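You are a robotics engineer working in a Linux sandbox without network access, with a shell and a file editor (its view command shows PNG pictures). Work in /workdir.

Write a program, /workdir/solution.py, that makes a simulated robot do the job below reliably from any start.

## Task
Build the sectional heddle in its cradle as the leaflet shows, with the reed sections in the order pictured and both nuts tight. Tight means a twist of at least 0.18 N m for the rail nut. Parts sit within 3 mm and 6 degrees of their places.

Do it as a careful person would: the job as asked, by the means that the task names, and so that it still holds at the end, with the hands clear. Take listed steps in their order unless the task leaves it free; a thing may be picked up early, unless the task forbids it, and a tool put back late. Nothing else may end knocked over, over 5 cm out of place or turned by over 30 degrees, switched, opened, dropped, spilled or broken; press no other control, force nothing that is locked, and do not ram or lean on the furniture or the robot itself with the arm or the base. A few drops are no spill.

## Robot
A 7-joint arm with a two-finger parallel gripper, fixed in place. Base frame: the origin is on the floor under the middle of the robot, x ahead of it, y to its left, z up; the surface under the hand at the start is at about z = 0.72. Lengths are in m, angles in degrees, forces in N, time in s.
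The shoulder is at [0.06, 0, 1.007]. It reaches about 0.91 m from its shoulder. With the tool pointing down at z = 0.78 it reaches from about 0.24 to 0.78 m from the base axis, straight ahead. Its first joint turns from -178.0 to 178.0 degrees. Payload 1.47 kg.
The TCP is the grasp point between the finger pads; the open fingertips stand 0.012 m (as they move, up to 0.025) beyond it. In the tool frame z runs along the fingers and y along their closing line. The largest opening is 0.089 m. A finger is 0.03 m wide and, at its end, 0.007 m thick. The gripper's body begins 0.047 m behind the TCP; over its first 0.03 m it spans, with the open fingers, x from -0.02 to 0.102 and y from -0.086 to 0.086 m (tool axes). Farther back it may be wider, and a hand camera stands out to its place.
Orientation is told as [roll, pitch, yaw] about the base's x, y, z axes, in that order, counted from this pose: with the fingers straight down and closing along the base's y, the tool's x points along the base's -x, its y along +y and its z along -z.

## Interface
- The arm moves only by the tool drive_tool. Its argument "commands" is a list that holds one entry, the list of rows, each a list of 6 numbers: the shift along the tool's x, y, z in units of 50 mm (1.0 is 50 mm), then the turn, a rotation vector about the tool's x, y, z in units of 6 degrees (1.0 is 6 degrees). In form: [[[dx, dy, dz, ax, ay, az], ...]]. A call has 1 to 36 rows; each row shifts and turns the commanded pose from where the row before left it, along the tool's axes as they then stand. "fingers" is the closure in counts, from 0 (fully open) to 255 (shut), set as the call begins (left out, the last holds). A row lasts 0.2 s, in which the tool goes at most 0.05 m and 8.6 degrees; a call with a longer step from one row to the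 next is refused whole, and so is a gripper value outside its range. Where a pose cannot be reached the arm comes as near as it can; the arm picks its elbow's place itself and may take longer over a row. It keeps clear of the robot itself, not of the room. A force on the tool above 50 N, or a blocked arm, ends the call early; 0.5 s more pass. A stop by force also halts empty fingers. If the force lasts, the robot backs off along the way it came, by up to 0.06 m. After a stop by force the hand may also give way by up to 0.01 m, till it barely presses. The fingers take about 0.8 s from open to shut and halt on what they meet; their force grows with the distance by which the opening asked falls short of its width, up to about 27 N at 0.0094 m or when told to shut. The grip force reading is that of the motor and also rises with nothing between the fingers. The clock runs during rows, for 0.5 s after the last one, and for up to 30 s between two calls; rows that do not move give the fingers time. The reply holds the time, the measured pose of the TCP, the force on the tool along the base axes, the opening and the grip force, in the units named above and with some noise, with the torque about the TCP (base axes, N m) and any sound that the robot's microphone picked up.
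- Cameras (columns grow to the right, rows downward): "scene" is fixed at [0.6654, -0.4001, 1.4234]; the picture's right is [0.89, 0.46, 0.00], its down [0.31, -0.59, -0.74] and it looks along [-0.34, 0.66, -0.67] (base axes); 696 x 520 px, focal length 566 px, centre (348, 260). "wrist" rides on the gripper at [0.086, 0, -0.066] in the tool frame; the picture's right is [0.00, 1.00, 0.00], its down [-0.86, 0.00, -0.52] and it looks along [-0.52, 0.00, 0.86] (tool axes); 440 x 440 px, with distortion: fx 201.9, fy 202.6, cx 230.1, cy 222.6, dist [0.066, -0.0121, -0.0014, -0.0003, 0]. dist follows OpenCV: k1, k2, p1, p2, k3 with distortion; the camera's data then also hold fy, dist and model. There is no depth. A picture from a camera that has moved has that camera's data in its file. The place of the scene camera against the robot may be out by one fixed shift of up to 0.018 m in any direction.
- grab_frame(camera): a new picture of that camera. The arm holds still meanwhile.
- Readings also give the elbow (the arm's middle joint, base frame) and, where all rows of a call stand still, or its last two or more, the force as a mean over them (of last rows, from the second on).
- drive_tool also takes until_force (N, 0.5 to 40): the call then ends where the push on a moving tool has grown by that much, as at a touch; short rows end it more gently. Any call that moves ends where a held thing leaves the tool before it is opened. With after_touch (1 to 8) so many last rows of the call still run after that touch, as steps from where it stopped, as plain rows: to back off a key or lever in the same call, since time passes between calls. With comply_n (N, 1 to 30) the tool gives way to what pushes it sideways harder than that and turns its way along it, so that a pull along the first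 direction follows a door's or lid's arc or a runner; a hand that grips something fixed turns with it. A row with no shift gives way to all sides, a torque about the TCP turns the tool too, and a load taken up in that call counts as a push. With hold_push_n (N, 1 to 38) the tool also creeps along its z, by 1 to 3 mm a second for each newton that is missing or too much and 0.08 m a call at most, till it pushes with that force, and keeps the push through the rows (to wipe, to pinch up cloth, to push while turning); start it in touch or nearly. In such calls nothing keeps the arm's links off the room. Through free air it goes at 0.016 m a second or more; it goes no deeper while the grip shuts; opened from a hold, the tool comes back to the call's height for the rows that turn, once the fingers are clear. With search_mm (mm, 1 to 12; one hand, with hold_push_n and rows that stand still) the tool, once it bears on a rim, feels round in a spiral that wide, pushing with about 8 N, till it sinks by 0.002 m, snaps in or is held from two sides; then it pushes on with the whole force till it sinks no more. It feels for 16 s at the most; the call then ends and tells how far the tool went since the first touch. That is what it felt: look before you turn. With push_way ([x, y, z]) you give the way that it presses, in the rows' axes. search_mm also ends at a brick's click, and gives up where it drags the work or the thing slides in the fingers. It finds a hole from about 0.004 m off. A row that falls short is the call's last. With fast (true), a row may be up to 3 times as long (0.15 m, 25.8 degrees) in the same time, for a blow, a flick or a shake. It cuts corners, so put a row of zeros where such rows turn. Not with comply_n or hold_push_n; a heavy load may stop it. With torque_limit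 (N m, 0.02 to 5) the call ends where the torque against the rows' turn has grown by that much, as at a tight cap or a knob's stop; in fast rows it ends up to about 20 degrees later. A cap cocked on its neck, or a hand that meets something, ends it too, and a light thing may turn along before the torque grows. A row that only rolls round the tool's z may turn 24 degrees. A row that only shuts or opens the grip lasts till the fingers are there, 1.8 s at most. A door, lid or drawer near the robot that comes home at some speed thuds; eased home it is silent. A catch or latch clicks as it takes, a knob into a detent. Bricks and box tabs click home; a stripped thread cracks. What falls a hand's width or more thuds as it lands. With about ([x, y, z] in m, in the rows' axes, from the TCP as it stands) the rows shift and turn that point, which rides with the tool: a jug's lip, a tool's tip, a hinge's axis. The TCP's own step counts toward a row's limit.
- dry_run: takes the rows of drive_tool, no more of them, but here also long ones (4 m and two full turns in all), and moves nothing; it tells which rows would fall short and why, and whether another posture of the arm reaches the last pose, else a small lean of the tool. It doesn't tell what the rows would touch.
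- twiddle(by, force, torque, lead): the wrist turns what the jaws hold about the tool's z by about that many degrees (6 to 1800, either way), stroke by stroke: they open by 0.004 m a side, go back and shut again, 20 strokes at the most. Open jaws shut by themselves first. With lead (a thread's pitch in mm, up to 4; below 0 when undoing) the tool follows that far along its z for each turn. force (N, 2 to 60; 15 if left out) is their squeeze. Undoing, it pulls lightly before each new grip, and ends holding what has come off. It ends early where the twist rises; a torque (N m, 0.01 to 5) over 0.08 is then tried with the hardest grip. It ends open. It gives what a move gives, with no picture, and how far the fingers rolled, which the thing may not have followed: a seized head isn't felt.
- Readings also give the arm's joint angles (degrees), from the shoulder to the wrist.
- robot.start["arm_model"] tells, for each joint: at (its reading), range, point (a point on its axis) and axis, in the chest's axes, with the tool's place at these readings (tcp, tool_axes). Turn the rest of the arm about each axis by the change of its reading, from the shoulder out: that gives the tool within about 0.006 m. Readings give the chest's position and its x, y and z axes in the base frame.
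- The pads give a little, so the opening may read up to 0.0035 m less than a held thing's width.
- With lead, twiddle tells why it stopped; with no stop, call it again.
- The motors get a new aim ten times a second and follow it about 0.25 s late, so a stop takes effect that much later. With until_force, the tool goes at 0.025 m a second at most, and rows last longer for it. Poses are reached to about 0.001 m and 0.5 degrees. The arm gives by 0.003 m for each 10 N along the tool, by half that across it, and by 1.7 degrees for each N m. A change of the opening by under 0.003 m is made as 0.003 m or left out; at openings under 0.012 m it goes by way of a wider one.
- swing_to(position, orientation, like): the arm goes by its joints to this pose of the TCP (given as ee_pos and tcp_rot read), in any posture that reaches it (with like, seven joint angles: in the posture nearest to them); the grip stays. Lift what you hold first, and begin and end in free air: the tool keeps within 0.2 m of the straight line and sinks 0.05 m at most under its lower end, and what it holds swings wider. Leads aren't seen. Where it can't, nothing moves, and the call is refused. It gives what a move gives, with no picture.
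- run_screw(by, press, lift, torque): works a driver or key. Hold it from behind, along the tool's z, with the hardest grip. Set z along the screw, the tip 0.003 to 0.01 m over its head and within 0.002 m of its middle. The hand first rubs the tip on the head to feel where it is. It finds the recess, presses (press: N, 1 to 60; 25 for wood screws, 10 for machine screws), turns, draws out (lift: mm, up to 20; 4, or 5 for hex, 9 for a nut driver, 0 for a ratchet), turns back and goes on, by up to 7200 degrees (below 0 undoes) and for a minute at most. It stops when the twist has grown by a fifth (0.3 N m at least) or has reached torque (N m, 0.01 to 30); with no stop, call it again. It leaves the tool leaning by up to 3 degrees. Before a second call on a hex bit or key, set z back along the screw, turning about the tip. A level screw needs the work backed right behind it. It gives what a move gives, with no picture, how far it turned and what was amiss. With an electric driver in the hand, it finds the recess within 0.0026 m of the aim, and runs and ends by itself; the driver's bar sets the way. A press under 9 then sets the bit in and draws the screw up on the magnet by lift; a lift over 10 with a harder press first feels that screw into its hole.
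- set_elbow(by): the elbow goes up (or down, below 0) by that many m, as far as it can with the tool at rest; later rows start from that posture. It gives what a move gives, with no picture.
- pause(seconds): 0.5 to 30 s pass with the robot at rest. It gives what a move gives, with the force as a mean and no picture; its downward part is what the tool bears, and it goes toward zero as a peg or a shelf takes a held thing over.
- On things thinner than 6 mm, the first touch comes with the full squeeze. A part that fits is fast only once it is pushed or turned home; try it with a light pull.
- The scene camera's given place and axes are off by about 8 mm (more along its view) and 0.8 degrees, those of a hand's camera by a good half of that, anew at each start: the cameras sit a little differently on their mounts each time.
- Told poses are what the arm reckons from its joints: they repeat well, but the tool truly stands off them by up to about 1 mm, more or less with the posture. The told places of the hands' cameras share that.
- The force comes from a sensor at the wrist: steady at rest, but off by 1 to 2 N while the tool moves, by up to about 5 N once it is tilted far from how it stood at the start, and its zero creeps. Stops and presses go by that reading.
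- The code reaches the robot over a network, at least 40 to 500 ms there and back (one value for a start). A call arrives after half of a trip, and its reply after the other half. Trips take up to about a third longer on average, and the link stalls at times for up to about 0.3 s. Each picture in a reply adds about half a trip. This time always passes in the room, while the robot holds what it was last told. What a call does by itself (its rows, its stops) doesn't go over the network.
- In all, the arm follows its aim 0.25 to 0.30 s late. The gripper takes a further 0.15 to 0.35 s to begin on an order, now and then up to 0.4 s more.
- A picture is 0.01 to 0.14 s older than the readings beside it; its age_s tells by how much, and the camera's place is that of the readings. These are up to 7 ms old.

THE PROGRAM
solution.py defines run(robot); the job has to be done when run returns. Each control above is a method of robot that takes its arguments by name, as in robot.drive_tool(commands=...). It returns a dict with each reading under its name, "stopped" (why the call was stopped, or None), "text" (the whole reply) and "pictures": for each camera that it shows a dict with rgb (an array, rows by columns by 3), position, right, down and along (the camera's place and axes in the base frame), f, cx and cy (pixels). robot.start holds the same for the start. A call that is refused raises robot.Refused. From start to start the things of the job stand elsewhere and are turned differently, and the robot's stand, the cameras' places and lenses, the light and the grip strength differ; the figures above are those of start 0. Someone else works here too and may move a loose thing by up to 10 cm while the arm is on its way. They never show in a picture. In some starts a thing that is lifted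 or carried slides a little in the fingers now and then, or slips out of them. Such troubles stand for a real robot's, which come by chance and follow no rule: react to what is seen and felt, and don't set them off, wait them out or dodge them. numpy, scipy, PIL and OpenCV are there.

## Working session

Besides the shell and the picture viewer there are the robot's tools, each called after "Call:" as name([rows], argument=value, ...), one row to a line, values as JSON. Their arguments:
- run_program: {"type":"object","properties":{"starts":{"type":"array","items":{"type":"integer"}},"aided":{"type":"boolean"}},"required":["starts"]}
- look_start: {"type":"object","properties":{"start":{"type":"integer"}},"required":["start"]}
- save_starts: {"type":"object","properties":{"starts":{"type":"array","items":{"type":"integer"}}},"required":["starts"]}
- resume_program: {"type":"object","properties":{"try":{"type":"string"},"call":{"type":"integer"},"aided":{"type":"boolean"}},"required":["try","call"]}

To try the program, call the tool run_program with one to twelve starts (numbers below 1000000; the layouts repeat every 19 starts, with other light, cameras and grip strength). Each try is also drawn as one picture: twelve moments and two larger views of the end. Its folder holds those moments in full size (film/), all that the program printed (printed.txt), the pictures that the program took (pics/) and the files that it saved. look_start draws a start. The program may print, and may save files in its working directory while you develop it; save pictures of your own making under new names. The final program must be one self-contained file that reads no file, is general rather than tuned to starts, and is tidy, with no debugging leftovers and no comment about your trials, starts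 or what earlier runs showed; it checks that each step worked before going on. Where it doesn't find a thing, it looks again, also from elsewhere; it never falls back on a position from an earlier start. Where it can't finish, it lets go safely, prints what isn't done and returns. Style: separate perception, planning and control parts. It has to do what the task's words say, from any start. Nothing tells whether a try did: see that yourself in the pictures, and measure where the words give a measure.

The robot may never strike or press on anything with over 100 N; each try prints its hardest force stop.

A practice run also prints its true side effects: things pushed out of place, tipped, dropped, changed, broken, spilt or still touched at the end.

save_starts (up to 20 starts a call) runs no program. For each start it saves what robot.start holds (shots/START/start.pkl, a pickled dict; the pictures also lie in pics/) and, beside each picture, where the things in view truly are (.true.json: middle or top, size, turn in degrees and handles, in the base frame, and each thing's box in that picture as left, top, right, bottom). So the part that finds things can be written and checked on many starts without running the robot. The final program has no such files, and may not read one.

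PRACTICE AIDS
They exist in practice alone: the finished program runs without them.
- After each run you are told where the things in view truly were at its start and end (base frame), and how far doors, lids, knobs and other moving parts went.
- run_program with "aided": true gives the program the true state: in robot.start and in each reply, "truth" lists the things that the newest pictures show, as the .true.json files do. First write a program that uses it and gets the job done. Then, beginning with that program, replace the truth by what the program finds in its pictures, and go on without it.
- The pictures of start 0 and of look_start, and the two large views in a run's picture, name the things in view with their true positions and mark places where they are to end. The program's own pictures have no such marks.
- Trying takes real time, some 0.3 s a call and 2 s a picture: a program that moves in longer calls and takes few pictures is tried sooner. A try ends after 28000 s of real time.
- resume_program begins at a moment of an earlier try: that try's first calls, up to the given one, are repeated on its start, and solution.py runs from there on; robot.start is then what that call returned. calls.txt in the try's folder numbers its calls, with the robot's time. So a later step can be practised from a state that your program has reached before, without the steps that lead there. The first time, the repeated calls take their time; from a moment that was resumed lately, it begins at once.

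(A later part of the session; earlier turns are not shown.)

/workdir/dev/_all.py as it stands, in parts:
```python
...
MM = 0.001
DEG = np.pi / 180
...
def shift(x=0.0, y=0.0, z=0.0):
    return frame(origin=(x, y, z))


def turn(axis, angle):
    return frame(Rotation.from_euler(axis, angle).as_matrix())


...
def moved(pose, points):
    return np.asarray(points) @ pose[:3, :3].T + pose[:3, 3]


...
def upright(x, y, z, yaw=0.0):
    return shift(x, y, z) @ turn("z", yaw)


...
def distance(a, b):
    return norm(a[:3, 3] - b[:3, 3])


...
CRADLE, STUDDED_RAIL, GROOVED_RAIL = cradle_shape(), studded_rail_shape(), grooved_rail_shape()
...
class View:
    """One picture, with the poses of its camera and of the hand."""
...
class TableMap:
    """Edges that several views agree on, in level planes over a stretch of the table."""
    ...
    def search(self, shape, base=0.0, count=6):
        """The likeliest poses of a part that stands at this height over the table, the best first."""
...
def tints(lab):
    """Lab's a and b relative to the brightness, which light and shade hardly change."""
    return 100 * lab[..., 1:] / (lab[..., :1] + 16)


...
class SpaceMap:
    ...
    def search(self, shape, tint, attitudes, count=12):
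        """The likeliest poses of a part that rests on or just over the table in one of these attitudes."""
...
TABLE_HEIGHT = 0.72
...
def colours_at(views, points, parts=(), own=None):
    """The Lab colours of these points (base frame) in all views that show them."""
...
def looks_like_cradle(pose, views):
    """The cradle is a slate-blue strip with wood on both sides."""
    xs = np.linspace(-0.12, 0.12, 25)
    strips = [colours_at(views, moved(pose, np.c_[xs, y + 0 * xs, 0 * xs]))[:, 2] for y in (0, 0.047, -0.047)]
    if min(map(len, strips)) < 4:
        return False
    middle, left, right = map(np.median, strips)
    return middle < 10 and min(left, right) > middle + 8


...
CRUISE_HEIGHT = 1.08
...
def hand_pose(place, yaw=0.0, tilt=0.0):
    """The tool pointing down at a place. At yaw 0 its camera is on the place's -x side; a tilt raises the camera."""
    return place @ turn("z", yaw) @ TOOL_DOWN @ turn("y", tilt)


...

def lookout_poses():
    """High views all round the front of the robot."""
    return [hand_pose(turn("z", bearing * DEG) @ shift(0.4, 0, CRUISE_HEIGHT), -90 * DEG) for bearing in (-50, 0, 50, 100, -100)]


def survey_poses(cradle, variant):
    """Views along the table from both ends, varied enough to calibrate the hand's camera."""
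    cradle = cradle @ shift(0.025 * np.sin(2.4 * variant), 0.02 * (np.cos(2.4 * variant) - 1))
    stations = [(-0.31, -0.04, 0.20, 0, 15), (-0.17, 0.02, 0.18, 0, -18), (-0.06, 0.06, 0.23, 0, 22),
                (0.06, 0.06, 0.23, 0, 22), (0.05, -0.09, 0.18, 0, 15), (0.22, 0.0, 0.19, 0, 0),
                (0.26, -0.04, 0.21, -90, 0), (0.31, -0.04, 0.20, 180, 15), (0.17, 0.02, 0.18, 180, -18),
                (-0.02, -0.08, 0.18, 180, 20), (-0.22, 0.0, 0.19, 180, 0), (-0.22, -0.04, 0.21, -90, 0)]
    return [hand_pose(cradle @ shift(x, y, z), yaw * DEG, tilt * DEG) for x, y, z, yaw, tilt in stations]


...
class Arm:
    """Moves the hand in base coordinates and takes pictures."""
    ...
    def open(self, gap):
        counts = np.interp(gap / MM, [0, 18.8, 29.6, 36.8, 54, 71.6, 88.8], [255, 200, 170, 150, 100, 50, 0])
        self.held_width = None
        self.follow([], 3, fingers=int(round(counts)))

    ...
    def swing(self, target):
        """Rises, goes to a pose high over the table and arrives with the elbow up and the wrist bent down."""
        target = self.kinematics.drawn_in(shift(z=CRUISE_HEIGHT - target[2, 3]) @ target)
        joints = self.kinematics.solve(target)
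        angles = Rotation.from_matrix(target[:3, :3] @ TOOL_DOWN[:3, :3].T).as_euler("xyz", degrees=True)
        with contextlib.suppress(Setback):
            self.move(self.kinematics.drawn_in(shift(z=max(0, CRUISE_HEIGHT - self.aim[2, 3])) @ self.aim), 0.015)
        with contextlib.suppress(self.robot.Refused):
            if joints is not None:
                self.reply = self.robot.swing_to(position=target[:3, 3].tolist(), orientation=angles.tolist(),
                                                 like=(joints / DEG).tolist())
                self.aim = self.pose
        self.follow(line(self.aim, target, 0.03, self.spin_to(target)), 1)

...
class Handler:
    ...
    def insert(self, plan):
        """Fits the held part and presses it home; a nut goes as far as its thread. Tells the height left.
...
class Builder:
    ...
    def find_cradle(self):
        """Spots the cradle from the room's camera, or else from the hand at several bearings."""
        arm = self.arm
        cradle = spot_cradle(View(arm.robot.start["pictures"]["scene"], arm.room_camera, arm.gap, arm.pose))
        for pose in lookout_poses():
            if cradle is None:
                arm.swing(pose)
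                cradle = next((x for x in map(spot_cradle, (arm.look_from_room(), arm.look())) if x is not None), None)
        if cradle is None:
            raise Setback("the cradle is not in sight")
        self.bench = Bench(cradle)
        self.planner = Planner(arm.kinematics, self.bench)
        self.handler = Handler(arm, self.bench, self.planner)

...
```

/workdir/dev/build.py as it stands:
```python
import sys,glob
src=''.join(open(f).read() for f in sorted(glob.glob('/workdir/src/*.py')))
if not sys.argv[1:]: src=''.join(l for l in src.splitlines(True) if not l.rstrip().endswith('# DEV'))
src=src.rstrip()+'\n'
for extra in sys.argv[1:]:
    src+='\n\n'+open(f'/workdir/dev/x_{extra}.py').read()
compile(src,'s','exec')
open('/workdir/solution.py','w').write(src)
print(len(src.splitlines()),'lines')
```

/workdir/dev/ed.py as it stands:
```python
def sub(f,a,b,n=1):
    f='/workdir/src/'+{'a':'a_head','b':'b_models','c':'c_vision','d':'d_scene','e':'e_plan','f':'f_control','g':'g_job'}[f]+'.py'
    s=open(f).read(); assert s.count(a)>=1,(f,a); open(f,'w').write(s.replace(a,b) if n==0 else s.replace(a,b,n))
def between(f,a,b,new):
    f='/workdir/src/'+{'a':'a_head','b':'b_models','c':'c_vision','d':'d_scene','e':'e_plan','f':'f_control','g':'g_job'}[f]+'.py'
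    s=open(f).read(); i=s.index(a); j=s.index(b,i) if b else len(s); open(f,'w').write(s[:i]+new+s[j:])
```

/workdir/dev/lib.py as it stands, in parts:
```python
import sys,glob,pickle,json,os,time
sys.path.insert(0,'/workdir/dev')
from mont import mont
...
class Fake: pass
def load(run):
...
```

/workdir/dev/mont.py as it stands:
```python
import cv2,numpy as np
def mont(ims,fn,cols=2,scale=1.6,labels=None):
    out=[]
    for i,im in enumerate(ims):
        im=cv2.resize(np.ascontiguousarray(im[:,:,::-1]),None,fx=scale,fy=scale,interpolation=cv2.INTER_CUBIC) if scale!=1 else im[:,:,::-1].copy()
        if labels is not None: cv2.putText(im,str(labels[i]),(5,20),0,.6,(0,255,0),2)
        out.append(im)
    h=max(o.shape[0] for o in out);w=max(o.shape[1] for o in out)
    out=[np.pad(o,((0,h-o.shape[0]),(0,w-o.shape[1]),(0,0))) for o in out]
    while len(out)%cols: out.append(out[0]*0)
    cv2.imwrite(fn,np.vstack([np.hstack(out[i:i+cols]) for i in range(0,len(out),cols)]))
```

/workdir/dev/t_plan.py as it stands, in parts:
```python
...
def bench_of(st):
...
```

```bash
cd /workdir && cat > /tmp/e1.py <<'EOF'
import sys; sys.path.insert(0,'/workdir/dev')
from ed import *
sub('d','''    strips = [colours_at(views, moved(pose, np.c_[xs, y + 0 * xs, 0 * xs]))[:, 2] for y in (0, 0.047, -0.047)]
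    if min(map(len, strips)) < 4:
        return False
    middle, left, right = map(np.median, strips)
    return middle < 10 and min(left, right) > middle + 8''','''    strips = [tints(colours_at(views, moved(pose, np.c_[xs, y + 0 * xs, 0 * xs])))[:, 1] for y in (0, 0.047, -0.047)]
    if min(map(len, strips)) < 4:
        return False
    middle, *sides = map(np.median, strips)
    return middle < 20 and min(sides) > middle + 12 and max(sides) > middle + 22''')
between('e','def lookout_poses','def survey_poses','''def bearing_of(pose):
    return np.arctan2(pose[1, 3], pose[0, 3])


def lookout_pose(bearing):
    """A high view on one side of the robot."""
    return hand_pose(turn("z", bearing) @ shift(0.42, 0, CRUISE_HEIGHT), -90 * DEG)


''')
sub('f','''        with contextlib.suppress(self.robot.Refused):
''','''        if abs(bearing_of(target) - bearing_of(self.aim)) > 90 * DEG:
            self.swing(lookout_pose((bearing_of(target) + bearing_of(self.aim)) / 2))
        with contextlib.suppress(self.robot.Refused):
''')
sub('g','''        for pose in lookout_poses():
            if cradle is None:
                arm.swing(pose)''','''        for bearing in 50, 0, -50, -100, 100:
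            if cradle is None:
                arm.swing(lookout_pose(bearing * DEG))''')
EOF
python3 /tmp/e1.py; cat > /tmp/t5.py <<'EOF'
import sys; sys.path.insert(0,'/workdir/dev')
from lib import *
from t_plan import bench_of
def test(view,c,tag):
    table = TableMap([view], shift(0.2, 0, TABLE_HEIGHT), (0.65, 0.85), cell=3 * MM)
    for k,pose in enumerate(table.search(CRADLE, count=25)):
        xs = np.linspace(-0.12, 0.12, 25)
        if looks_like_cradle(pose,[view]):
            print(tag,k,round(distance(pose,c)*1000),[round(float(np.median(tints(colours_at([view], moved(pose, np.c_[xs, y + 0 * xs, 0 * xs])))[:,1]))) for y in (0, 0.047, -0.047)],end=' | ',flush=True);return
    print(tag,'NONE',end=' | ')
arm,L,V=load('033_start7')
for i in sorted(V)[:10]: test(V[i],upright(.417,.304,.72),i)
print()
for st in sorted(map(int,os.listdir('/workdir/shots'))):
    s=pickle.load(open(f'/workdir/shots/{st}/start.pkl','rb'))
    r=Fake();r.start=s;a=Arm(r)
    test(View(s['pictures']['scene'],a.room_camera,a.gap,a.pose),bench_of(st%19).origin,'st%d'%st)
EOF
python3 /tmp/t5.py
```

```text
4 0 16 [-2, 36, 16] | 5 NONE | 9 0 16 [-2, 35, 15] | 10 NONE | 14 0 16 [-2, 36, 16] | 15 0 3 [1, 42, 23] | 19 0 16 [-2, 35, 17] | 20 18 3 [2, 44, 29] | 24 0 16 [-2, 36, 17] | 25 NONE | 
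st0 0 21 [-4, 39, 38] | st1 0 3 [-8, 36, 36] | st2 0 17 [8, 41, 33] | st3 0 24 [-3, 38, 36] | st4 0 9 [1, 40, 36] | st5 0 27 [-1, 34, 27] | st6 0 28 [-1, 36, 29] | st7 0 15 [-1, 35, 26] | st8 0 14 [5, 44, 41] | st9 0 16 [6, 38, 31] | st10 0 12 [-2, 40, 39] | st11 0 7 [-4, 38, 33] | st12 0 22 [-9, 28, 30] | st13 0 42 [-3, 39, 35] | st14 0 16 [-1, 40, 38] | st15 0 20 [-5, 32, 41] | st16 0 9 [-5, 41, 39] | st17 0 29 [-6, 34, 26] | st18 0 18 [5, 45, 43] | 
```

Call:
save_starts(starts=[100,101,102,103,104,105,106,107,108,109,110,111,112,113,114,115,116,117,118,119])

```text
shots/100: start.pkl, pics/000_scene.true.json, pics/000_wrist.true.json
shots/101: start.pkl, pics/000_scene.true.json, pics/000_wrist.true.json
shots/102: start.pkl, pics/000_scene.true.json, pics/000_wrist.true.json
shots/103: start.pkl, pics/000_scene.true.json, pics/000_wrist.true.json
shots/104: start.pkl, pics/000_scene.true.json, pics/000_wrist.true.json
shots/105: start.pkl, pics/000_scene.true.json, pics/000_wrist.true.json
shots/106: start.pkl, pics/000_scene.true.json, pics/000_wrist.true.json
shots/107: start.pkl, pics/000_scene.true.json, pics/000_wrist.true.json
shots/108: start.pkl, pics/000_scene.true.json, pics/000_wrist.true.json
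shots/109: start.pkl, pics/000_scene.true.json, pics/000_wrist.true.json
shots/110: start.pkl, pics/000_scene.true.json, pics/000_wrist.true.json
shots/111: start.pkl, pics/000_scene.true.json, pics/000_wrist.true.json
shots/112: start.pkl, pics/000_scene.true.json, pics/000_wrist.true.json
shots/113: start.pkl, pics/000_scene.true.json, pics/000_wrist.true.json
shots/114: start.pkl, pics/000_scene.true.json, pics/000_wrist.true.json
shots/115: start.pkl, pics/000_scene.true.json, pics/000_wrist.true.json
shots/116: start.pkl, pics/000_scene.true.json, pics/000_wrist.true.json
shots/117: start.pkl, pics/000_scene.true.json, pics/000_wrist.true.json
shots/118: start.pkl, pics/000_scene.true.json, pics/000_wrist.true.json
shots/119: start.pkl, pics/000_scene.true.json, pics/000_wrist.true.json
```

```bash
cd /workdir && sed -i 's/^for st in sorted(map(int,os.listdir(.*$/for st in range(100,120):/; s/^for i in sorted(V).*$//' /tmp/t5.py && python3 /tmp/t5.py; cd dev && python3 t_plan.py | cut -c1-200; cd ..; python3 dev/build.py rec
```

```text
st100 0 17 [1, 42, 42] | st101 0 29 [5, 40, 49] | st102 0 33 [-8, 39, 36] | st103 0 24 [0, 41, 40] | st104 0 18 [6, 35, 29] | st105 0 15 [-2, 37, 33] | st106 0 42 [-2, 27, 25] | st107 0 11 [-6, 34, 36] | st108 0 33 [-3, 38, 36] | st109 0 12 [5, 39, 31] | st110 0 40 [3, 42, 46] | st111 0 24 [4, 40, 34] | st112 0 26 [6, 35, 30] | st113 0 37 [1, 41, 40] | st114 0 9 [-7, 39, 36] | st115 0 41 [-1, 37, 30] | st116 0 21 [2, 42, 40] | st117 0 7 [-2, 43, 43] | st118 0 11 [5, 37, 34] | st119 0 40 [-3, 40, 34] | 0 4 s/180/180 b/180/180 w/180/180 y/180/180 y/180/180 w/180/180 b/180/180 p/180/180 p/180/180 g/195/180 n/180/180 n/135/180
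1 4 s/180/180 b/180/180 w/180/180 y/180/180 y/180/180 w*26/180/180 b/180/180 p*14/150/180 p/180/180 g/165/180 n/180/180 n/180/180
2 7 MOVE[-360.  110.]->[-360. -115.]*20/135/0 s/0/0 b/180/180 w/180/180 y/180/180 y/180/180 w/180/180 b/180/180 p*8/180/180 p/180/180 g/180/180 n/180/180 n/180/180
3 4 s/180/180 b/180/180 w/180/180 y/180/180 y/180/180 w/180/180 b/180/180 p/180/180 p/180/180 g/180/180 n/180/180 n/180/180
4 4 s/180/180 b/180/180 w/180/180 y/180/180 y/180/180 w/180/180 b/180/180 p/180/180 p/180/180 g/165/180 n/180/180 n/180/180
5 6 MOVE[-102.   63.]->[-360. -100.]/105/180 s/180/180 b/180/180 w/180/180 y/180/180 y/180/180 w*8/180/180 b/180/180 p*8/180/180 p/180/180 g/165/180 n/180/180 n/180/180
6 5 s/180/180 b/180/180 w/180/180 y/180/180 y/180/180 w/180/180 b/180/180 p/180/180 p/180/180 g/180/180 n/150/180 n/180/180
7 5 s/180/180 b/180/180 w/180/180 y/180/180 y/180/180 w/180/180 b/180/180 p/180/180 p/180/180 g/180/180 n/225/180 n/180/180
8 4 s/180/180 b/180/180 w/180/180 y/180/180 y/180/180 w/180/180 b/180/180 p/180/180 p/180/180 g/0/0 n/0/0 n/0/0
9 5 s/180/180 b/180/180 w/180/180 y/180/180 y/180/180 w*8/180/180 b/180/180 p*8/180/180 p/180/180 g/180/180 n/180/180 n/180/180
10 4 s/180/180 b/180/180 w/180/180 y/180/180 y/180/180 w/180/180 b/180/180 p/180/180 p/180/180 g/180/180 n/180/180 n/180/180
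11 4 s/180/180 b/180/180 w/180/180 y/180/180 y/180/180 w/180/180 b/180/180 p*8/180/180 p/180/180 g/180/180 n/180/180 n/180/180
12 5 MOVE[-171. -154.]->[-390. -130.]*8/210/180 s/180/180 b/180/180 w/180/180 y/180/180 y/180/180 w/180/180 b/180/180 p/180/180 p/180/180 g/180/180 n/180/180 n/180/180
13 7 MOVE[-387.   76.]->[-390.  -70.]*8/120/180 s/180/180 b/180/180 w/180/180 y/180/180 y/180/180 w/180/180 b/180/180 p/180/180 p/180/180 g/195/180 n/180/180 n/180/180
14 5 s/180/180 b/180/180 w/180/180 y/180/180 y/180/180 w/180/180 b/180/180 p/180/180 p/180/180 g/180/180 n/180/180 n/180/180
15 5 s/180/180 b/180/180 w/180/180 y/180/180 y/180/180 w*14/180/180 b/180/180 p*8/180/180 p/180/180 g/180/180 n/180/180 n/180/180
16 8 MOVE[-348.  114.]->[-390.  -70.]*14/135/180 s/180/180 b/180/180 w/180/180 y/180/180 y/180/180 w*8/180/180 b/180/180 p/180/180 p/180/180 g/180/180 n/180/180 n/180/180
17 5 s/180/180 b/180/180 w/180/180 y/180/180 y/180/180 w/180/180 b/180/180 p/180/180 p/180/180 g/180/180 n/180/180 n/180/180
18 8 MOVE[-215.  -52.]->[-390.  -70.]/165/180 s/180/180 b/180/180 w/180/180 y/180/180 y/180/180 w/180/180 b/180/180 p*8/180/180 p/180/180 g/165/180 n/180/180 n/180/180
2330 lines
```

Call:
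run_program(starts=[63,65,67,68,70,72,73,58,59,62,69,75])

```text
start 63: the program ran to its end; ended at 898 s after 376 calls; force stops 0; side effects: none; picture: runs/035_start63/film.png
truly, at the start (base frame, m): studded rail middle [0.529, 0.128, 0.789], turned -89.0 degrees; blue reed section middle [0.475, 0.385, 0.775], turned -90.0 degrees; white reed section middle [0.55, -0.145, 0.775], turned -90.0 degrees; yellow reed section middle [0.325, 0.385, 0.775], turned -90.0 degrees; yellow reed section middle [0.4, -0.145, 0.775], turned -90.0 degrees; white reed section middle [0.55, 0.385, 0.775], turned -90.0 degrees; blue reed section middle [0.325, -0.145, 0.775], turned -90.0 degrees; end post middle [0.49, 0.49, 0.759], turned -90.0 degrees; end post middle [0.49, -0.25, 0.759], turned -90.0 degrees; grooved rail middle [0.376, 0.152, 0.731], turned -90.0 degrees; rail nut middle [0.396, 0.447, 0.726], turned -88.0 degrees; rail nut middle [0.326, -0.227, 0.726], turned 24.0 degrees; red reed section middle [0.475, -0.145, 0.775], turned -90.0 degrees; heddle cradle middle [0.46, 0.12, 0.73], turned -90.0 degrees; sectional heddle leaflet middle [0.704, 0.12, 0.853], turned -90.0 degrees
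truly, at the end (base frame, m): studded rail middle [0.46, 0.12, 0.797], turned -90.0 degrees; blue reed section middle [0.46, 0.235, 0.791], turned -90.0 degrees; white reed section middle [0.46, 0.051, 0.791], turned -90.0 degrees; yellow reed section middle [0.46, 0.143, 0.791], turned -90.0 degrees; yellow reed section middle [0.46, 0.097, 0.791], turned -90.0 degrees; white reed section middle [0.46, 0.189, 0.791], turned -90.0 degrees; blue reed section middle [0.459, 0.005, 0.791], turned -90.0 degrees; end post middle [0.46, 0.273, 0.793], turned -89.0 degrees; end post middle [0.459, -0.034, 0.793], turned -90.0 degrees; grooved rail middle [0.46, 0.119, 0.843], turned -90.0 degrees; rail nut middle [0.46, 0.274, 0.86], turned -127.0 degrees; rail nut middle [0.46, -0.034, 0.86], turned 25.0 degrees; red reed section middle [0.4, 0.385, 0.775], turned -90.0 degrees; heddle cradle middle [0.46, 0.12, 0.73], turned -90.0 degrees; sectional heddle leaflet middle [0.704, 0.12, 0.853], turned -90.0 degrees; red reed section middle [0.475, -0.145, 0.775], turned -90.0 degrees
The heddle is built and tight.
cpu 77.68700216399999 calls 377

start 65: the program ran to its end; ended at 864 s after 366 calls; force stops 0; side effects: none; picture: runs/035_start65/film.png
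truly, at the start (base frame, m): studded rail middle [0.54, -0.086, 0.789], turned -87.0 degrees; blue reed section middle [0.475, 0.185, 0.775], turned -90.0 degrees; white reed section middle [0.55, -0.345, 0.775], turned -90.0 degrees; yellow reed section middle [0.325, 0.185, 0.775], turned -90.0 degrees; yellow reed section middle [0.4, -0.345, 0.775], turned -90.0 degrees; white reed section middle [0.55, 0.185, 0.775], turned -90.0 degrees; blue reed section middle [0.325, -0.345, 0.775], turned -90.0 degrees; end post middle [0.49, 0.29, 0.759], turned -90.0 degrees; end post middle [0.49, -0.45, 0.759], turned -90.0 degrees; grooved rail middle [0.31, -0.11, 0.731], turned -86.0 degrees; rail nut middle [0.34, 0.267, 0.726], turned -160.0 degrees; rail nut middle [0.486, -0.51, 0.726], turned -72.0 degrees; red reed section middle [0.4, 0.185, 0.775], turned -90.0 degrees; heddle cradle middle [0.46, -0.08, 0.73], turned -90.0 degrees; sectional heddle leaflet middle [0.704, -0.08, 0.853], turned -90.0 degrees
truly, at the end (base frame, m): studded rail middle [0.46, -0.08, 0.797], turned -90.0 degrees; blue reed section middle [0.46, 0.036, 0.791], turned -90.0 degrees; white reed section middle [0.46, -0.148, 0.791], turned -90.0 degrees; yellow reed section middle [0.46, -0.056, 0.791], turned -90.0 degrees; yellow reed section middle [0.46, -0.102, 0.791], turned -90.0 degrees; white reed section middle [0.46, -0.01, 0.791], turned -90.0 degrees; blue reed section middle [0.46, -0.194, 0.791], turned 90.0 degrees; end post middle [0.461, 0.074, 0.793], turned -85.0 degrees; end post middle [0.46, -0.234, 0.793], turned -88.0 degrees; grooved rail middle [0.461, -0.079, 0.843], turned -90.0 degrees; rail nut middle [0.46, 0.074, 0.86], turned -169.0 degrees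; rail nut middle [0.46, -0.234, 0.86], turned -66.0 degrees; red reed section middle [0.4, 0.185, 0.775], turned -90.0 degrees; heddle cradle middle [0.46, -0.08, 0.73], turned -90.0 degrees; sectional heddle leaflet middle [0.704, -0.08, 0.853], turned -90.0 degrees; red reed section middle [0.475, -0.345, 0.775], turned -90.0 degrees
The heddle is built and tight.
cpu 78.130237299 calls 367

start 67: the program did not end by itself; ended at 629 s after 314 calls; force stops 0; side effects: sh nut0 on the floor; picture: runs/035_start67/film.png
truly, at the start (base frame, m): studded rail middle [0.42, 0.506, 0.789], turned -44.0 degrees; blue reed section middle [0.205, 0.608, 0.775], turned -45.0 degrees; white reed section middle [0.633, 0.287, 0.775], turned -45.0 degrees; yellow reed section middle [0.099, 0.502, 0.775], turned -45.0 degrees; yellow reed section middle [0.527, 0.181, 0.775], turned -45.0 degrees; white reed section middle [0.258, 0.661, 0.775], turned -45.0 degrees; blue reed section middle [0.474, 0.127, 0.775], turned -45.0 degrees; end post middle [0.141, 0.693, 0.759], turned -45.0 degrees; end post middle [0.665, 0.17, 0.759], turned -45.0 degrees; grooved rail middle [0.307, 0.36, 0.731], turned -40.0 degrees; rail nut middle [0.032, 0.586, 0.726], turned -126.0 degrees; rail nut middle [0.701, 0.151, 0.726], turned 42.0 degrees; heddle cradle middle [0.382, 0.41, 0.73], turned -45.0 degrees; red reed section middle [0.58, 0.234, 0.775], turned -45.0 degrees; red reed section middle [0.152, 0.555, 0.775], turned -45.0 degrees; sectional heddle leaflet middle [0.554, 0.583, 0.853], turned -45.0 degrees
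truly, at the end (base frame, m): studded rail middle [0.381, 0.411, 0.797], turned -45.0 degrees; blue reed section middle [0.3, 0.492, 0.791], turned -45.0 degrees; white reed section middle [0.43, 0.362, 0.791], turned -45.0 degrees; yellow reed section middle [0.365, 0.427, 0.791], turned -45.0 degrees; yellow reed section middle [0.397, 0.395, 0.791], turned -45.0 degrees; white reed section middle [0.332, 0.46, 0.791], turned -45.0 degrees; blue reed section middle [0.463, 0.33, 0.791], turned -45.0 degrees; end post middle [0.272, 0.52, 0.793], turned -47.0 degrees; end post middle [0.49, 0.302, 0.793], turned -45.0 degrees; grooved rail middle [0.382, 0.41, 0.843], turned -45.0 degrees; rail nut middle [0.701, 0.151, 0.726], turned 42.0 degrees; red reed section middle [0.152, 0.555, 0.775], turned -45.0 degrees; heddle cradle middle [0.382, 0.41, 0.73], turned -45.0 degrees; sectional heddle leaflet middle [0.554, 0.583, 0.853], turned -45.0 degrees

start 68: the program ran to its end; ended at 1622 s after 626 calls; force stops 0; side effects: none; picture: runs/035_start68/film.png
truly, at the start (base frame, m): studded rail middle [0.321, 0.534, 0.789], turned -43.0 degrees; blue reed section middle [0.099, 0.644, 0.775], turned -45.0 degrees; white reed section middle [0.527, 0.322, 0.775], turned -45.0 degrees; yellow reed section middle [-0.007, 0.537, 0.775], turned -45.0 degrees; yellow reed section middle [0.421, 0.216, 0.775], turned -45.0 degrees; white reed section middle [0.152, 0.697, 0.775], turned -45.0 degrees; blue reed section middle [0.368, 0.163, 0.775], turned -45.0 degrees; end post middle [0.035, 0.728, 0.759], turned -45.0 degrees; end post middle [0.559, 0.205, 0.759], turned -45.0 degrees; grooved rail middle [0.213, 0.328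, 0.731], turned -43.0 degrees; rail nut middle [0.026, 0.463, 0.726], turned -138.0 degrees; rail nut middle [0.508, 0.131, 0.726], turned -134.0 degrees; red reed section middle [0.474, 0.269, 0.775], turned -45.0 degrees; heddle cradle middle [0.276, 0.446, 0.73], turned -45.0 degrees; sectional heddle leaflet middle [0.44, 0.622, 0.853], turned -46.0 degrees; red reed section middle [0.046, 0.59, 0.775], turned -45.0 degrees
truly, at the end (base frame, m): studded rail middle [0.275, 0.446, 0.797], turned -45.0 degrees; blue reed section middle [0.194, 0.527, 0.791], turned -45.0 degrees; white reed section middle [0.324, 0.397, 0.791], turned -45.0 degrees; yellow reed section middle [0.259, 0.462, 0.791], turned -45.0 degrees; yellow reed section middle [0.291, 0.43, 0.791], turned -45.0 degrees; white reed section middle [0.226, 0.495, 0.791], turned -45.0 degrees; blue reed section middle [0.356, 0.364, 0.791], turned 135.0 degrees; end post middle [0.166, 0.555, 0.793], turned -44.0 degrees; end post middle [0.384, 0.336, 0.793], turned -46.0 degrees; grooved rail middle [0.274, 0.446, 0.843], turned -45.0 degrees; rail nut middle [0.167, 0.555, 0.86], turned 6.0 degrees; red reed section middle [0.046, 0.59, 0.775], turned -45.0 degrees; heddle cradle middle [0.276, 0.446, 0.73], turned -45.0 degrees; sectional heddle leaflet middle [0.44, 0.622, 0.853], turned -46.0 degrees; red reed section middle [0.474, 0.269, 0.775], turned -45.0 degrees
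Setback: the grooved rail does not go home. | Setback: the grooved rail does not go home. | Setback: the part is not in the fingers. | The heddle is built and tight.
cpu 117.51087766399999 calls 627

start 70: the program ran to its end; ended at 868 s after 363 calls; force stops 0; side effects: none; picture: runs/035_start70/film.png
truly, at the start (base frame, m): studded rail middle [0.424, 0.521, 0.789], turned -46.0 degrees; blue reed section middle [0.205, 0.608, 0.775], turned -45.0 degrees; white reed section middle [0.633, 0.287, 0.775], turned -45.0 degrees; yellow reed section middle [0.099, 0.502, 0.775], turned -45.0 degrees; yellow reed section middle [0.527, 0.181, 0.775], turned -45.0 degrees; white reed section middle [0.258, 0.661, 0.775], turned -45.0 degrees; blue reed section middle [0.474, 0.127, 0.775], turned -45.0 degrees; end post middle [0.141, 0.693, 0.759], turned -45.0 degrees; end post middle [0.665, 0.17, 0.759], turned -45.0 degrees; grooved rail middle [0.299, 0.324, 0.731], turned -34.0 degrees; rail nut middle [0.162, 0.738, 0.726], turned -8.0 degrees; rail nut middle [0.583, 0.026, 0.726], turned -22.0 degrees; red reed section middle [0.58, 0.234, 0.775], turned -45.0 degrees; heddle cradle middle [0.382, 0.41, 0.73], turned -45.0 degrees
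truly, at the end (base frame, m): studded rail middle [0.382, 0.41, 0.797], turned -45.0 degrees; blue reed section middle [0.3, 0.492, 0.791], turned -45.0 degrees; white reed section middle [0.43, 0.361, 0.791], turned -45.0 degrees; yellow reed section middle [0.365, 0.427, 0.791], turned -45.0 degrees; yellow reed section middle [0.398, 0.394, 0.791], turned -45.0 degrees; white reed section middle [0.333, 0.459, 0.791], turned -45.0 degrees; blue reed section middle [0.463, 0.329, 0.791], turned -45.0 degrees; end post middle [0.272, 0.52, 0.793], turned -46.0 degrees; end post middle [0.49, 0.301, 0.793], turned -45.0 degrees; grooved rail middle [0.381, 0.41, 0.843], turned -45.0 degrees; rail nut middle [0.273, 0.519, 0.86], turned 57.0 degrees; rail nut middle [0.49, 0.301, 0.86], turned -35.0 degrees; red reed section middle [0.152, 0.555, 0.775], turned -45.0 degrees; heddle cradle middle [0.382, 0.41, 0.73], turned -45.0 degrees; sectional heddle leaflet middle [0.554, 0.583, 0.853], turned -45.0 degrees; red reed section middle [0.58, 0.234, 0.775], turned -45.0 degrees
The heddle is built and tight.
cpu 79.513272358 calls 364

start 72: the program ran to its end; ended at 850 s after 363 calls; force stops 0; side effects: none; picture: runs/035_start72/film.png
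truly, at the start (base frame, m): studded rail middle [0.5, 0.461, 0.789], turned -44.0 degrees; blue reed section middle [0.24, 0.644, 0.775], turned -45.0 degrees; white reed section middle [0.668, 0.322, 0.775], turned -45.0 degrees; yellow reed section middle [0.134, 0.537, 0.775], turned -45.0 degrees; yellow reed section middle [0.562, 0.216, 0.775], turned -45.0 degrees; white reed section middle [0.293, 0.697, 0.775], turned -45.0 degrees; blue reed section middle [0.509, 0.163, 0.775], turned -45.0 degrees; end post middle [0.176, 0.728, 0.759], turned -45.0 degrees; end post middle [0.7, 0.205, 0.759], turned -45.0 degrees; grooved rail middle [0.362, 0.377, 0.731], turned 135.0 degrees; rail nut middle [0.105, 0.664, 0.726], turned -77.0 degrees; rail nut middle [0.636, 0.055, 0.726], turned 115.0 degrees; red reed section middle [0.615, 0.269, 0.775], turned -45.0 degrees; heddle cradle middle [0.417, 0.446, 0.73], turned -45.0 degrees
truly, at the end (base frame, m): studded rail middle [0.417, 0.446, 0.797], turned -45.0 degrees; blue reed section middle [0.335, 0.527, 0.791], turned -45.0 degrees; white reed section middle [0.466, 0.397, 0.791], turned -45.0 degrees; yellow reed section middle [0.4, 0.462, 0.791], turned -45.0 degrees; yellow reed section middle [0.433, 0.429, 0.791], turned -45.0 degrees; white reed section middle [0.368, 0.495, 0.791], turned -45.0 degrees; blue reed section middle [0.498, 0.365, 0.791], turned 135.0 degrees; end post middle [0.307, 0.555, 0.793], turned -29.0 degrees; end post middle [0.526, 0.338, 0.793], turned -45.0 degrees; grooved rail middle [0.417, 0.446, 0.843], turned 135.0 degrees; rail nut middle [0.308, 0.555, 0.86], turned -84.0 degrees; rail nut middle [0.526, 0.337, 0.86], turned 121.0 degrees; red reed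 section middle [0.187, 0.591, 0.775], turned -45.0 degrees; heddle cradle middle [0.417, 0.446, 0.73], turned -45.0 degrees; sectional heddle leaflet middle [0.589, 0.618, 0.853], turned -45.0 degrees; red reed section middle [0.615, 0.269, 0.775], turned -45.0 degrees
The heddle is built and tight.
cpu 78.777047152 calls 364

start 73: the program ran to its end; ended at 1098 s after 392 calls; force stops 0; side effects: none; picture: runs/035_start73/film.png
truly, at the start (base frame, m): studded rail middle [0.542, 0.447, 0.789], turned -46.0 degrees; blue reed section middle [0.276, 0.608, 0.775], turned -45.0 degrees; white reed section middle [0.703, 0.287, 0.775], turned -45.0 degrees; yellow reed section middle [0.17, 0.502, 0.775], turned -45.0 degrees; yellow reed section middle [0.597, 0.181, 0.775], turned -45.0 degrees; white reed section middle [0.329, 0.661, 0.775], turned -45.0 degrees; blue reed section middle [0.544, 0.127, 0.775], turned -45.0 degrees; end post middle [0.212, 0.693, 0.759], turned -45.0 degrees; end post middle [0.735, 0.17, 0.759], turned -45.0 degrees; grooved rail middle [0.402, 0.303, 0.731], turned 128.0 degrees; rail nut middle [0.287, 0.737, 0.726], turned 24.0 degrees; rail nut middle [0.642, 0.056, 0.726], turned -114.0 degrees; red reed section middle [0.223, 0.555, 0.775], turned -45.0 degrees
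truly, at the end (base frame, m): studded rail middle [0.453, 0.41, 0.797], turned -45.0 degrees; blue reed section middle [0.372, 0.491, 0.791], turned -45.0 degrees; white reed section middle [0.502, 0.361, 0.791], turned -45.0 degrees; yellow reed section middle [0.437, 0.426, 0.791], turned -45.0 degrees; yellow reed section middle [0.469, 0.394, 0.791], turned -45.0 degrees; white reed section middle [0.404, 0.459, 0.791], turned -45.0 degrees; blue reed section middle [0.534, 0.329, 0.791], turned -45.0 degrees; end post middle [0.344, 0.519, 0.793], turned -45.0 degrees; end post middle [0.562, 0.301, 0.793], turned -42.0 degrees; grooved rail middle [0.454, 0.41, 0.843], turned 135.0 degrees; rail nut middle [0.344, 0.519, 0.86], turned 60.0 degrees; rail nut middle [0.562, 0.301, 0.86], turned -126.0 degrees; red reed section middle [0.223, 0.555, 0.775], turned -45.0 degrees; heddle cradle middle [0.452, 0.41, 0.73], turned -45.0 degrees; sectional heddle leaflet middle [0.625, 0.583, 0.853], turned -45.0 degrees; red reed section middle [0.65, 0.234, 0.775], turned -45.0 degrees
The heddle is built and tight.
cpu 82.986555993 calls 393

start 58: the program did not end by itself; ended at 776 s after 348 calls; force stops 0; side effects: none; picture: runs/035_start58/film.png
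truly, at the start (base frame, m): studded rail middle [0.429, 0.56, 0.789], turned -39.0 degrees; blue reed section middle [0.205, 0.679, 0.775], turned -45.0 degrees; white reed section middle [0.633, 0.357, 0.775], turned -45.0 degrees; yellow reed section middle [0.099, 0.573, 0.775], turned -45.0 degrees; yellow reed section middle [0.527, 0.251, 0.775], turned -45.0 degrees; white reed section middle [0.258, 0.732, 0.775], turned -45.0 degrees; blue reed section middle [0.474, 0.198, 0.775], turned -45.0 degrees; end post middle [0.141, 0.764, 0.759], turned -45.0 degrees; end post middle [0.665, 0.241, 0.759], turned -45.0 degrees; grooved rail middle [0.324, 0.368, 0.731], turned 118.0 degrees; rail nut middle [0.055, 0.694, 0.726], turned -110.0 degrees; rail nut middle [0.589, 0.099, 0.726], turned -149.0 degrees; red reed section middle [0.152, 0.626, 0.775], turned -45.0 degrees; heddle cradle middle [0.382, 0.481, 0.73], turned -45.0 degrees
truly, at the end (base frame, m): studded rail middle [0.382, 0.481, 0.797], turned -45.0 degrees; blue reed section middle [0.3, 0.563, 0.791], turned -45.0 degrees; white reed section middle [0.43, 0.433, 0.791], turned -45.0 degrees; yellow reed section middle [0.365, 0.498, 0.791], turned -45.0 degrees; yellow reed section middle [0.398, 0.465, 0.791], turned -45.0 degrees; white reed section middle [0.333, 0.53, 0.791], turned -45.0 degrees; blue reed section middle [0.463, 0.4, 0.791], turned 135.0 degrees; end post middle [0.273, 0.591, 0.793], turned -14.0 degrees; end post middle [0.491, 0.373, 0.793], turned -48.0 degrees; grooved rail middle [0.382, 0.482, 0.843], turned 135.0 degrees; rail nut middle [0.055, 0.694, 0.726], turned -110.0 degrees; rail nut middle [0.589, 0.099, 0.726], turned -149.0 degrees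; red reed section middle [0.152, 0.626, 0.775], turned -45.0 degrees; heddle cradle middle [0.382, 0.481, 0.73], turned -45.0 degrees; sectional heddle leaflet middle [0.554, 0.653, 0.853], turned -45.0 degrees

start 59: the program ran to its end; ended at 1250 s after 483 calls; force stops 0; side effects: none; picture: runs/035_start59/film.png
truly, at the start (base frame, m): studded rail middle [0.314, 0.535, 0.789], turned -42.0 degrees; blue reed section middle [0.099, 0.643, 0.775], turned -45.0 degrees; white reed section middle [0.527, 0.322, 0.775], turned -45.0 degrees; yellow reed section middle [-0.007, 0.537, 0.775], turned -45.0 degrees; yellow reed section middle [0.421, 0.216, 0.775], turned -45.0 degrees; white reed section middle [0.152, 0.697, 0.775], turned -45.0 degrees; blue reed section middle [0.368, 0.163, 0.775], turned -45.0 degrees; end post middle [0.035, 0.728, 0.759], turned -45.0 degrees; end post middle [0.559, 0.205, 0.759], turned -45.0 degrees; grooved rail middle [0.211, 0.322, 0.731], turned -46.0 degrees; rail nut middle [0.099, 0.778, 0.726], turned 93.0 degrees; rail nut middle [0.585, 0.159, 0.726], turned -112.0 degrees; red reed section middle [0.046, 0.59, 0.775], turned -45.0 degrees; heddle cradle middle [0.276, 0.445, 0.73], turned -45.0 degrees
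truly, at the end (base frame, m): studded rail middle [0.275, 0.446, 0.797], turned -45.0 degrees; blue reed section middle [0.194, 0.528, 0.791], turned -45.0 degrees; white reed section middle [0.324, 0.397, 0.791], turned -45.0 degrees; yellow reed section middle [0.259, 0.463, 0.791], turned -45.0 degrees; yellow reed section middle [0.291, 0.43, 0.791], turned -45.0 degrees; white reed section middle [0.227, 0.495, 0.791], turned -45.0 degrees; blue reed section middle [0.356, 0.365, 0.791], turned -45.0 degrees; end post middle [0.167, 0.556, 0.793], turned -46.0 degrees; end post middle [0.384, 0.336, 0.793], turned -45.0 degrees; grooved rail middle [0.275, 0.446, 0.843], turned -45.0 degrees; rail nut middle [0.167, 0.555, 0.86], turned -128.0 degrees; rail nut middle [0.384, 0.337, 0.86], turned -106.0 degrees; red reed section middle [0.046, 0.59, 0.775], turned -45.0 degrees; heddle cradle middle [0.276, 0.446, 0.73], turned -45.0 degrees; sectional heddle leaflet middle [0.448, 0.618, 0.853], turned -45.0 degrees; red reed section middle [0.474, 0.269, 0.775], turned -45.0 degrees
Setback: the part is not in the fingers. | The heddle is built and tight.
cpu 106.662457087 calls 484

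start 62: the program did not end by itself; ended at 578 s after 328 calls; force stops 0; side effects: none; picture: runs/035_start62/film.png
truly, at the start (base frame, m): studded rail middle [0.421, 0.52, 0.789], turned -45.0 degrees; blue reed section middle [0.169, 0.644, 0.775], turned -45.0 degrees; white reed section middle [0.597, 0.322, 0.775], turned -45.0 degrees; yellow reed section middle [0.063, 0.537, 0.775], turned -45.0 degrees; yellow reed section middle [0.491, 0.216, 0.775], turned -45.0 degrees; white reed section middle [0.222, 0.697, 0.775], turned -45.0 degrees; blue reed section middle [0.438, 0.163, 0.775], turned -45.0 degrees; end post middle [0.106, 0.728, 0.759], turned -45.0 degrees; end post middle [0.629, 0.205, 0.759], turned -45.0 degrees; grooved rail middle [0.253, 0.385, 0.731], turned 126.0 degrees; rail nut middle [0.319, 0.562, 0.726], turned 128.0 degrees; rail nut middle [0.575, 0.126, 0.726], turned -6.0 degrees; red reed section middle [0.544, 0.269, 0.775], turned -45.0 degrees; heddle cradle middle [0.346, 0.446, 0.73], turned -45.0 degrees; sectional heddle leaflet middle [0.519, 0.618, 0.853], turned -45.0 degrees
truly, at the end (base frame, m): studded rail middle [0.346, 0.446, 0.797], turned -45.0 degrees; blue reed section middle [0.265, 0.528, 0.791], turned -45.0 degrees; white reed section middle [0.395, 0.398, 0.791], turned -45.0 degrees; yellow reed section middle [0.33, 0.463, 0.791], turned -45.0 degrees; yellow reed section middle [0.362, 0.43, 0.791], turned -45.0 degrees; white reed section middle [0.297, 0.495, 0.791], turned -45.0 degrees; blue reed section middle [0.428, 0.365, 0.791], turned -45.0 degrees; end post middle [0.238, 0.555, 0.793], turned -44.0 degrees; grooved rail middle [0.253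, 0.385, 0.731], turned 126.0 degrees; rail nut middle [0.403, 0.246, 0.726], turned -142.0 degrees; red reed section middle [0.116, 0.59, 0.775], turned -45.0 degrees; heddle cradle middle [0.346, 0.446, 0.73], turned -45.0 degrees; sectional heddle leaflet middle [0.519, 0.618, 0.853], turned -45.0 degrees

start 69: the program ran to its end; ended at 945 s after 398 calls; force stops 0; side effects: none; picture: runs/035_start69/film.png
truly, at the start (base frame, m): studded rail middle [0.542, -0.012, 0.789], turned -94.0 degrees; blue reed section middle [0.475, 0.235, 0.775], turned -90.0 degrees; white reed section middle [0.55, -0.295, 0.775], turned -90.0 degrees; yellow reed section middle [0.325, 0.235, 0.775], turned -90.0 degrees; yellow reed section middle [0.4, -0.295, 0.775], turned -90.0 degrees; white reed section middle [0.55, 0.235, 0.775], turned -90.0 degrees; blue reed section middle [0.325, -0.295, 0.775], turned -90.0 degrees; end post middle [0.49, 0.34, 0.759], turned -90.0 degrees; end post middle [0.49, -0.4, 0.759], turned -90.0 degrees; grooved rail middle [0.373, -0.069, 0.731], turned -91.0 degrees; rail nut middle [0.306, 0.141, 0.726], turned 170.0 degrees; rail nut middle [0.321, -0.386, 0.726], turned -120.0 degrees; red reed section middle [0.4, 0.235, 0.775], turned -90.0 degrees; heddle cradle middle [0.46, -0.03, 0.73], turned -90.0 degrees; sectional heddle leaflet middle [0.704, -0.03, 0.853], turned -90.0 degrees
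truly, at the end (base frame, m): studded rail middle [0.46, -0.03, 0.797], turned -90.0 degrees; blue reed section middle [0.46, 0.086, 0.791], turned -90.0 degrees; white reed section middle [0.46, -0.098, 0.791], turned -90.0 degrees; yellow reed section middle [0.46, -0.006, 0.791], turned -90.0 degrees; yellow reed section middle [0.46, -0.052, 0.791], turned -90.0 degrees; white reed section middle [0.46, 0.04, 0.791], turned -90.0 degrees; blue reed section middle [0.46, -0.144, 0.791], turned -90.0 degrees; end post middle [0.461, 0.125, 0.793], turned -91.0 degrees; end post middle [0.46, -0.183, 0.793], turned -94.0 degrees; grooved rail middle [0.461, -0.029, 0.843], turned -90.0 degrees; rail nut middle [0.46, 0.124, 0.86], turned 132.0 degrees; rail nut middle [0.46, -0.184, 0.86], turned -122.0 degrees; red reed section middle [0.4, 0.235, 0.775], turned -90.0 degrees; heddle cradle middle [0.46, -0.03, 0.73], turned -90.0 degrees; sectional heddle leaflet middle [0.704, -0.03, 0.853], turned -90.0 degrees; red reed section middle [0.475, -0.295, 0.775], turned -90.0 degrees
The heddle is built and tight.
cpu 82.12841526400001 calls 399

start 75: the program ran to its end; ended at 1907 s after 793 calls; force stops 1, the hardest at 70 N; side effects: none; picture: runs/035_start75/film.png
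truly, at the start (base frame, m): studded rail middle [0.328, 0.534, 0.789], turned -45.0 degrees; blue reed section middle [0.099, 0.644, 0.775], turned -45.0 degrees; white reed section middle [0.527, 0.322, 0.775], turned -45.0 degrees; yellow reed section middle [-0.007, 0.537, 0.775], turned -45.0 degrees; yellow reed section middle [0.421, 0.216, 0.775], turned -45.0 degrees; white reed section middle [0.152, 0.697, 0.775], turned -45.0 degrees; blue reed section middle [0.368, 0.163, 0.775], turned -45.0 degrees; end post middle [0.035, 0.728, 0.759], turned -45.0 degrees; end post middle [0.559, 0.205, 0.759], turned -45.0 degrees; grooved rail middle [0.169, 0.374, 0.731], turned 125.0 degrees; rail nut middle [0.087, 0.561, 0.726], turned 42.0 degrees; rail nut middle [0.492, 0.065, 0.726], turned 175.0 degrees; red reed section middle [0.474, 0.269, 0.775], turned -45.0 degrees; heddle cradle middle [0.276, 0.446, 0.73], turned -45.0 degrees
truly, at the end (base frame, m): studded rail middle [0.235, 0.405, 0.744], turned -45.0 degrees; blue reed section middle [0.155, 0.491, 0.742], turned -48.0 degrees; white reed section middle [0.28, 0.349, 0.729], turned -45.0 degrees; yellow reed section middle [0.217, 0.42, 0.737], turned -45.0 degrees; yellow reed section middle [0.247, 0.384, 0.737], turned -45.0 degrees; white reed section middle [0.187, 0.456, 0.742], turned -47.0 degrees; blue reed section middle [0.315, 0.317, 0.729], turned -45.0 degrees; end post middle [0.128, 0.516, 0.745], turned -46.0 degrees; end post middle [0.344, 0.297, 0.745], turned -47.0 degrees; grooved rail middle [0.186, 0.357, 0.734], turned 130.0 degrees; rail nut middle [0.087, 0.561, 0.726], turned 42.0 degrees; rail nut middle [0.469, 0.089, 0.726], turned -96.0 degrees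; heddle cradle middle [0.276, 0.446, 0.73], turned -45.0 degrees; red reed section middle [0.046, 0.59, 0.775], turned -45.0 degrees; sectional heddle leaflet middle [0.438, 0.623, 0.853], turned -45.0 degrees; red reed section middle [0.474, 0.269, 0.775], turned -45.0 degrees
Setback: the grooved rail does not go home. | Setback: the fingers met something on the way to the grooved rail. | Setback: the fingers met something on the way to the grooved rail. | Setback: the fingers met something on the way to the grooved rail. | Setback: the fingers met something on the way to the grooved rail. | Setback: the fingers met something on the way to the grooved rail. | Setback: the fingers met something on the way to the grooved rail. | Setback: the fingers met something on the way to the grooved rail. | Setback: the fingers met something on the way to the grooved rail. | Setback: the grooved rail did not stay in place. | Setback: the grooved rail is not where it was. | Setback: the grooved rail is not where it was. | Setback: the grooved rail is not where it was. | Setback: the grooved rail is not where it was. | Not done: grooved rail, nut, nut
cpu 161.975432087 calls 794
```

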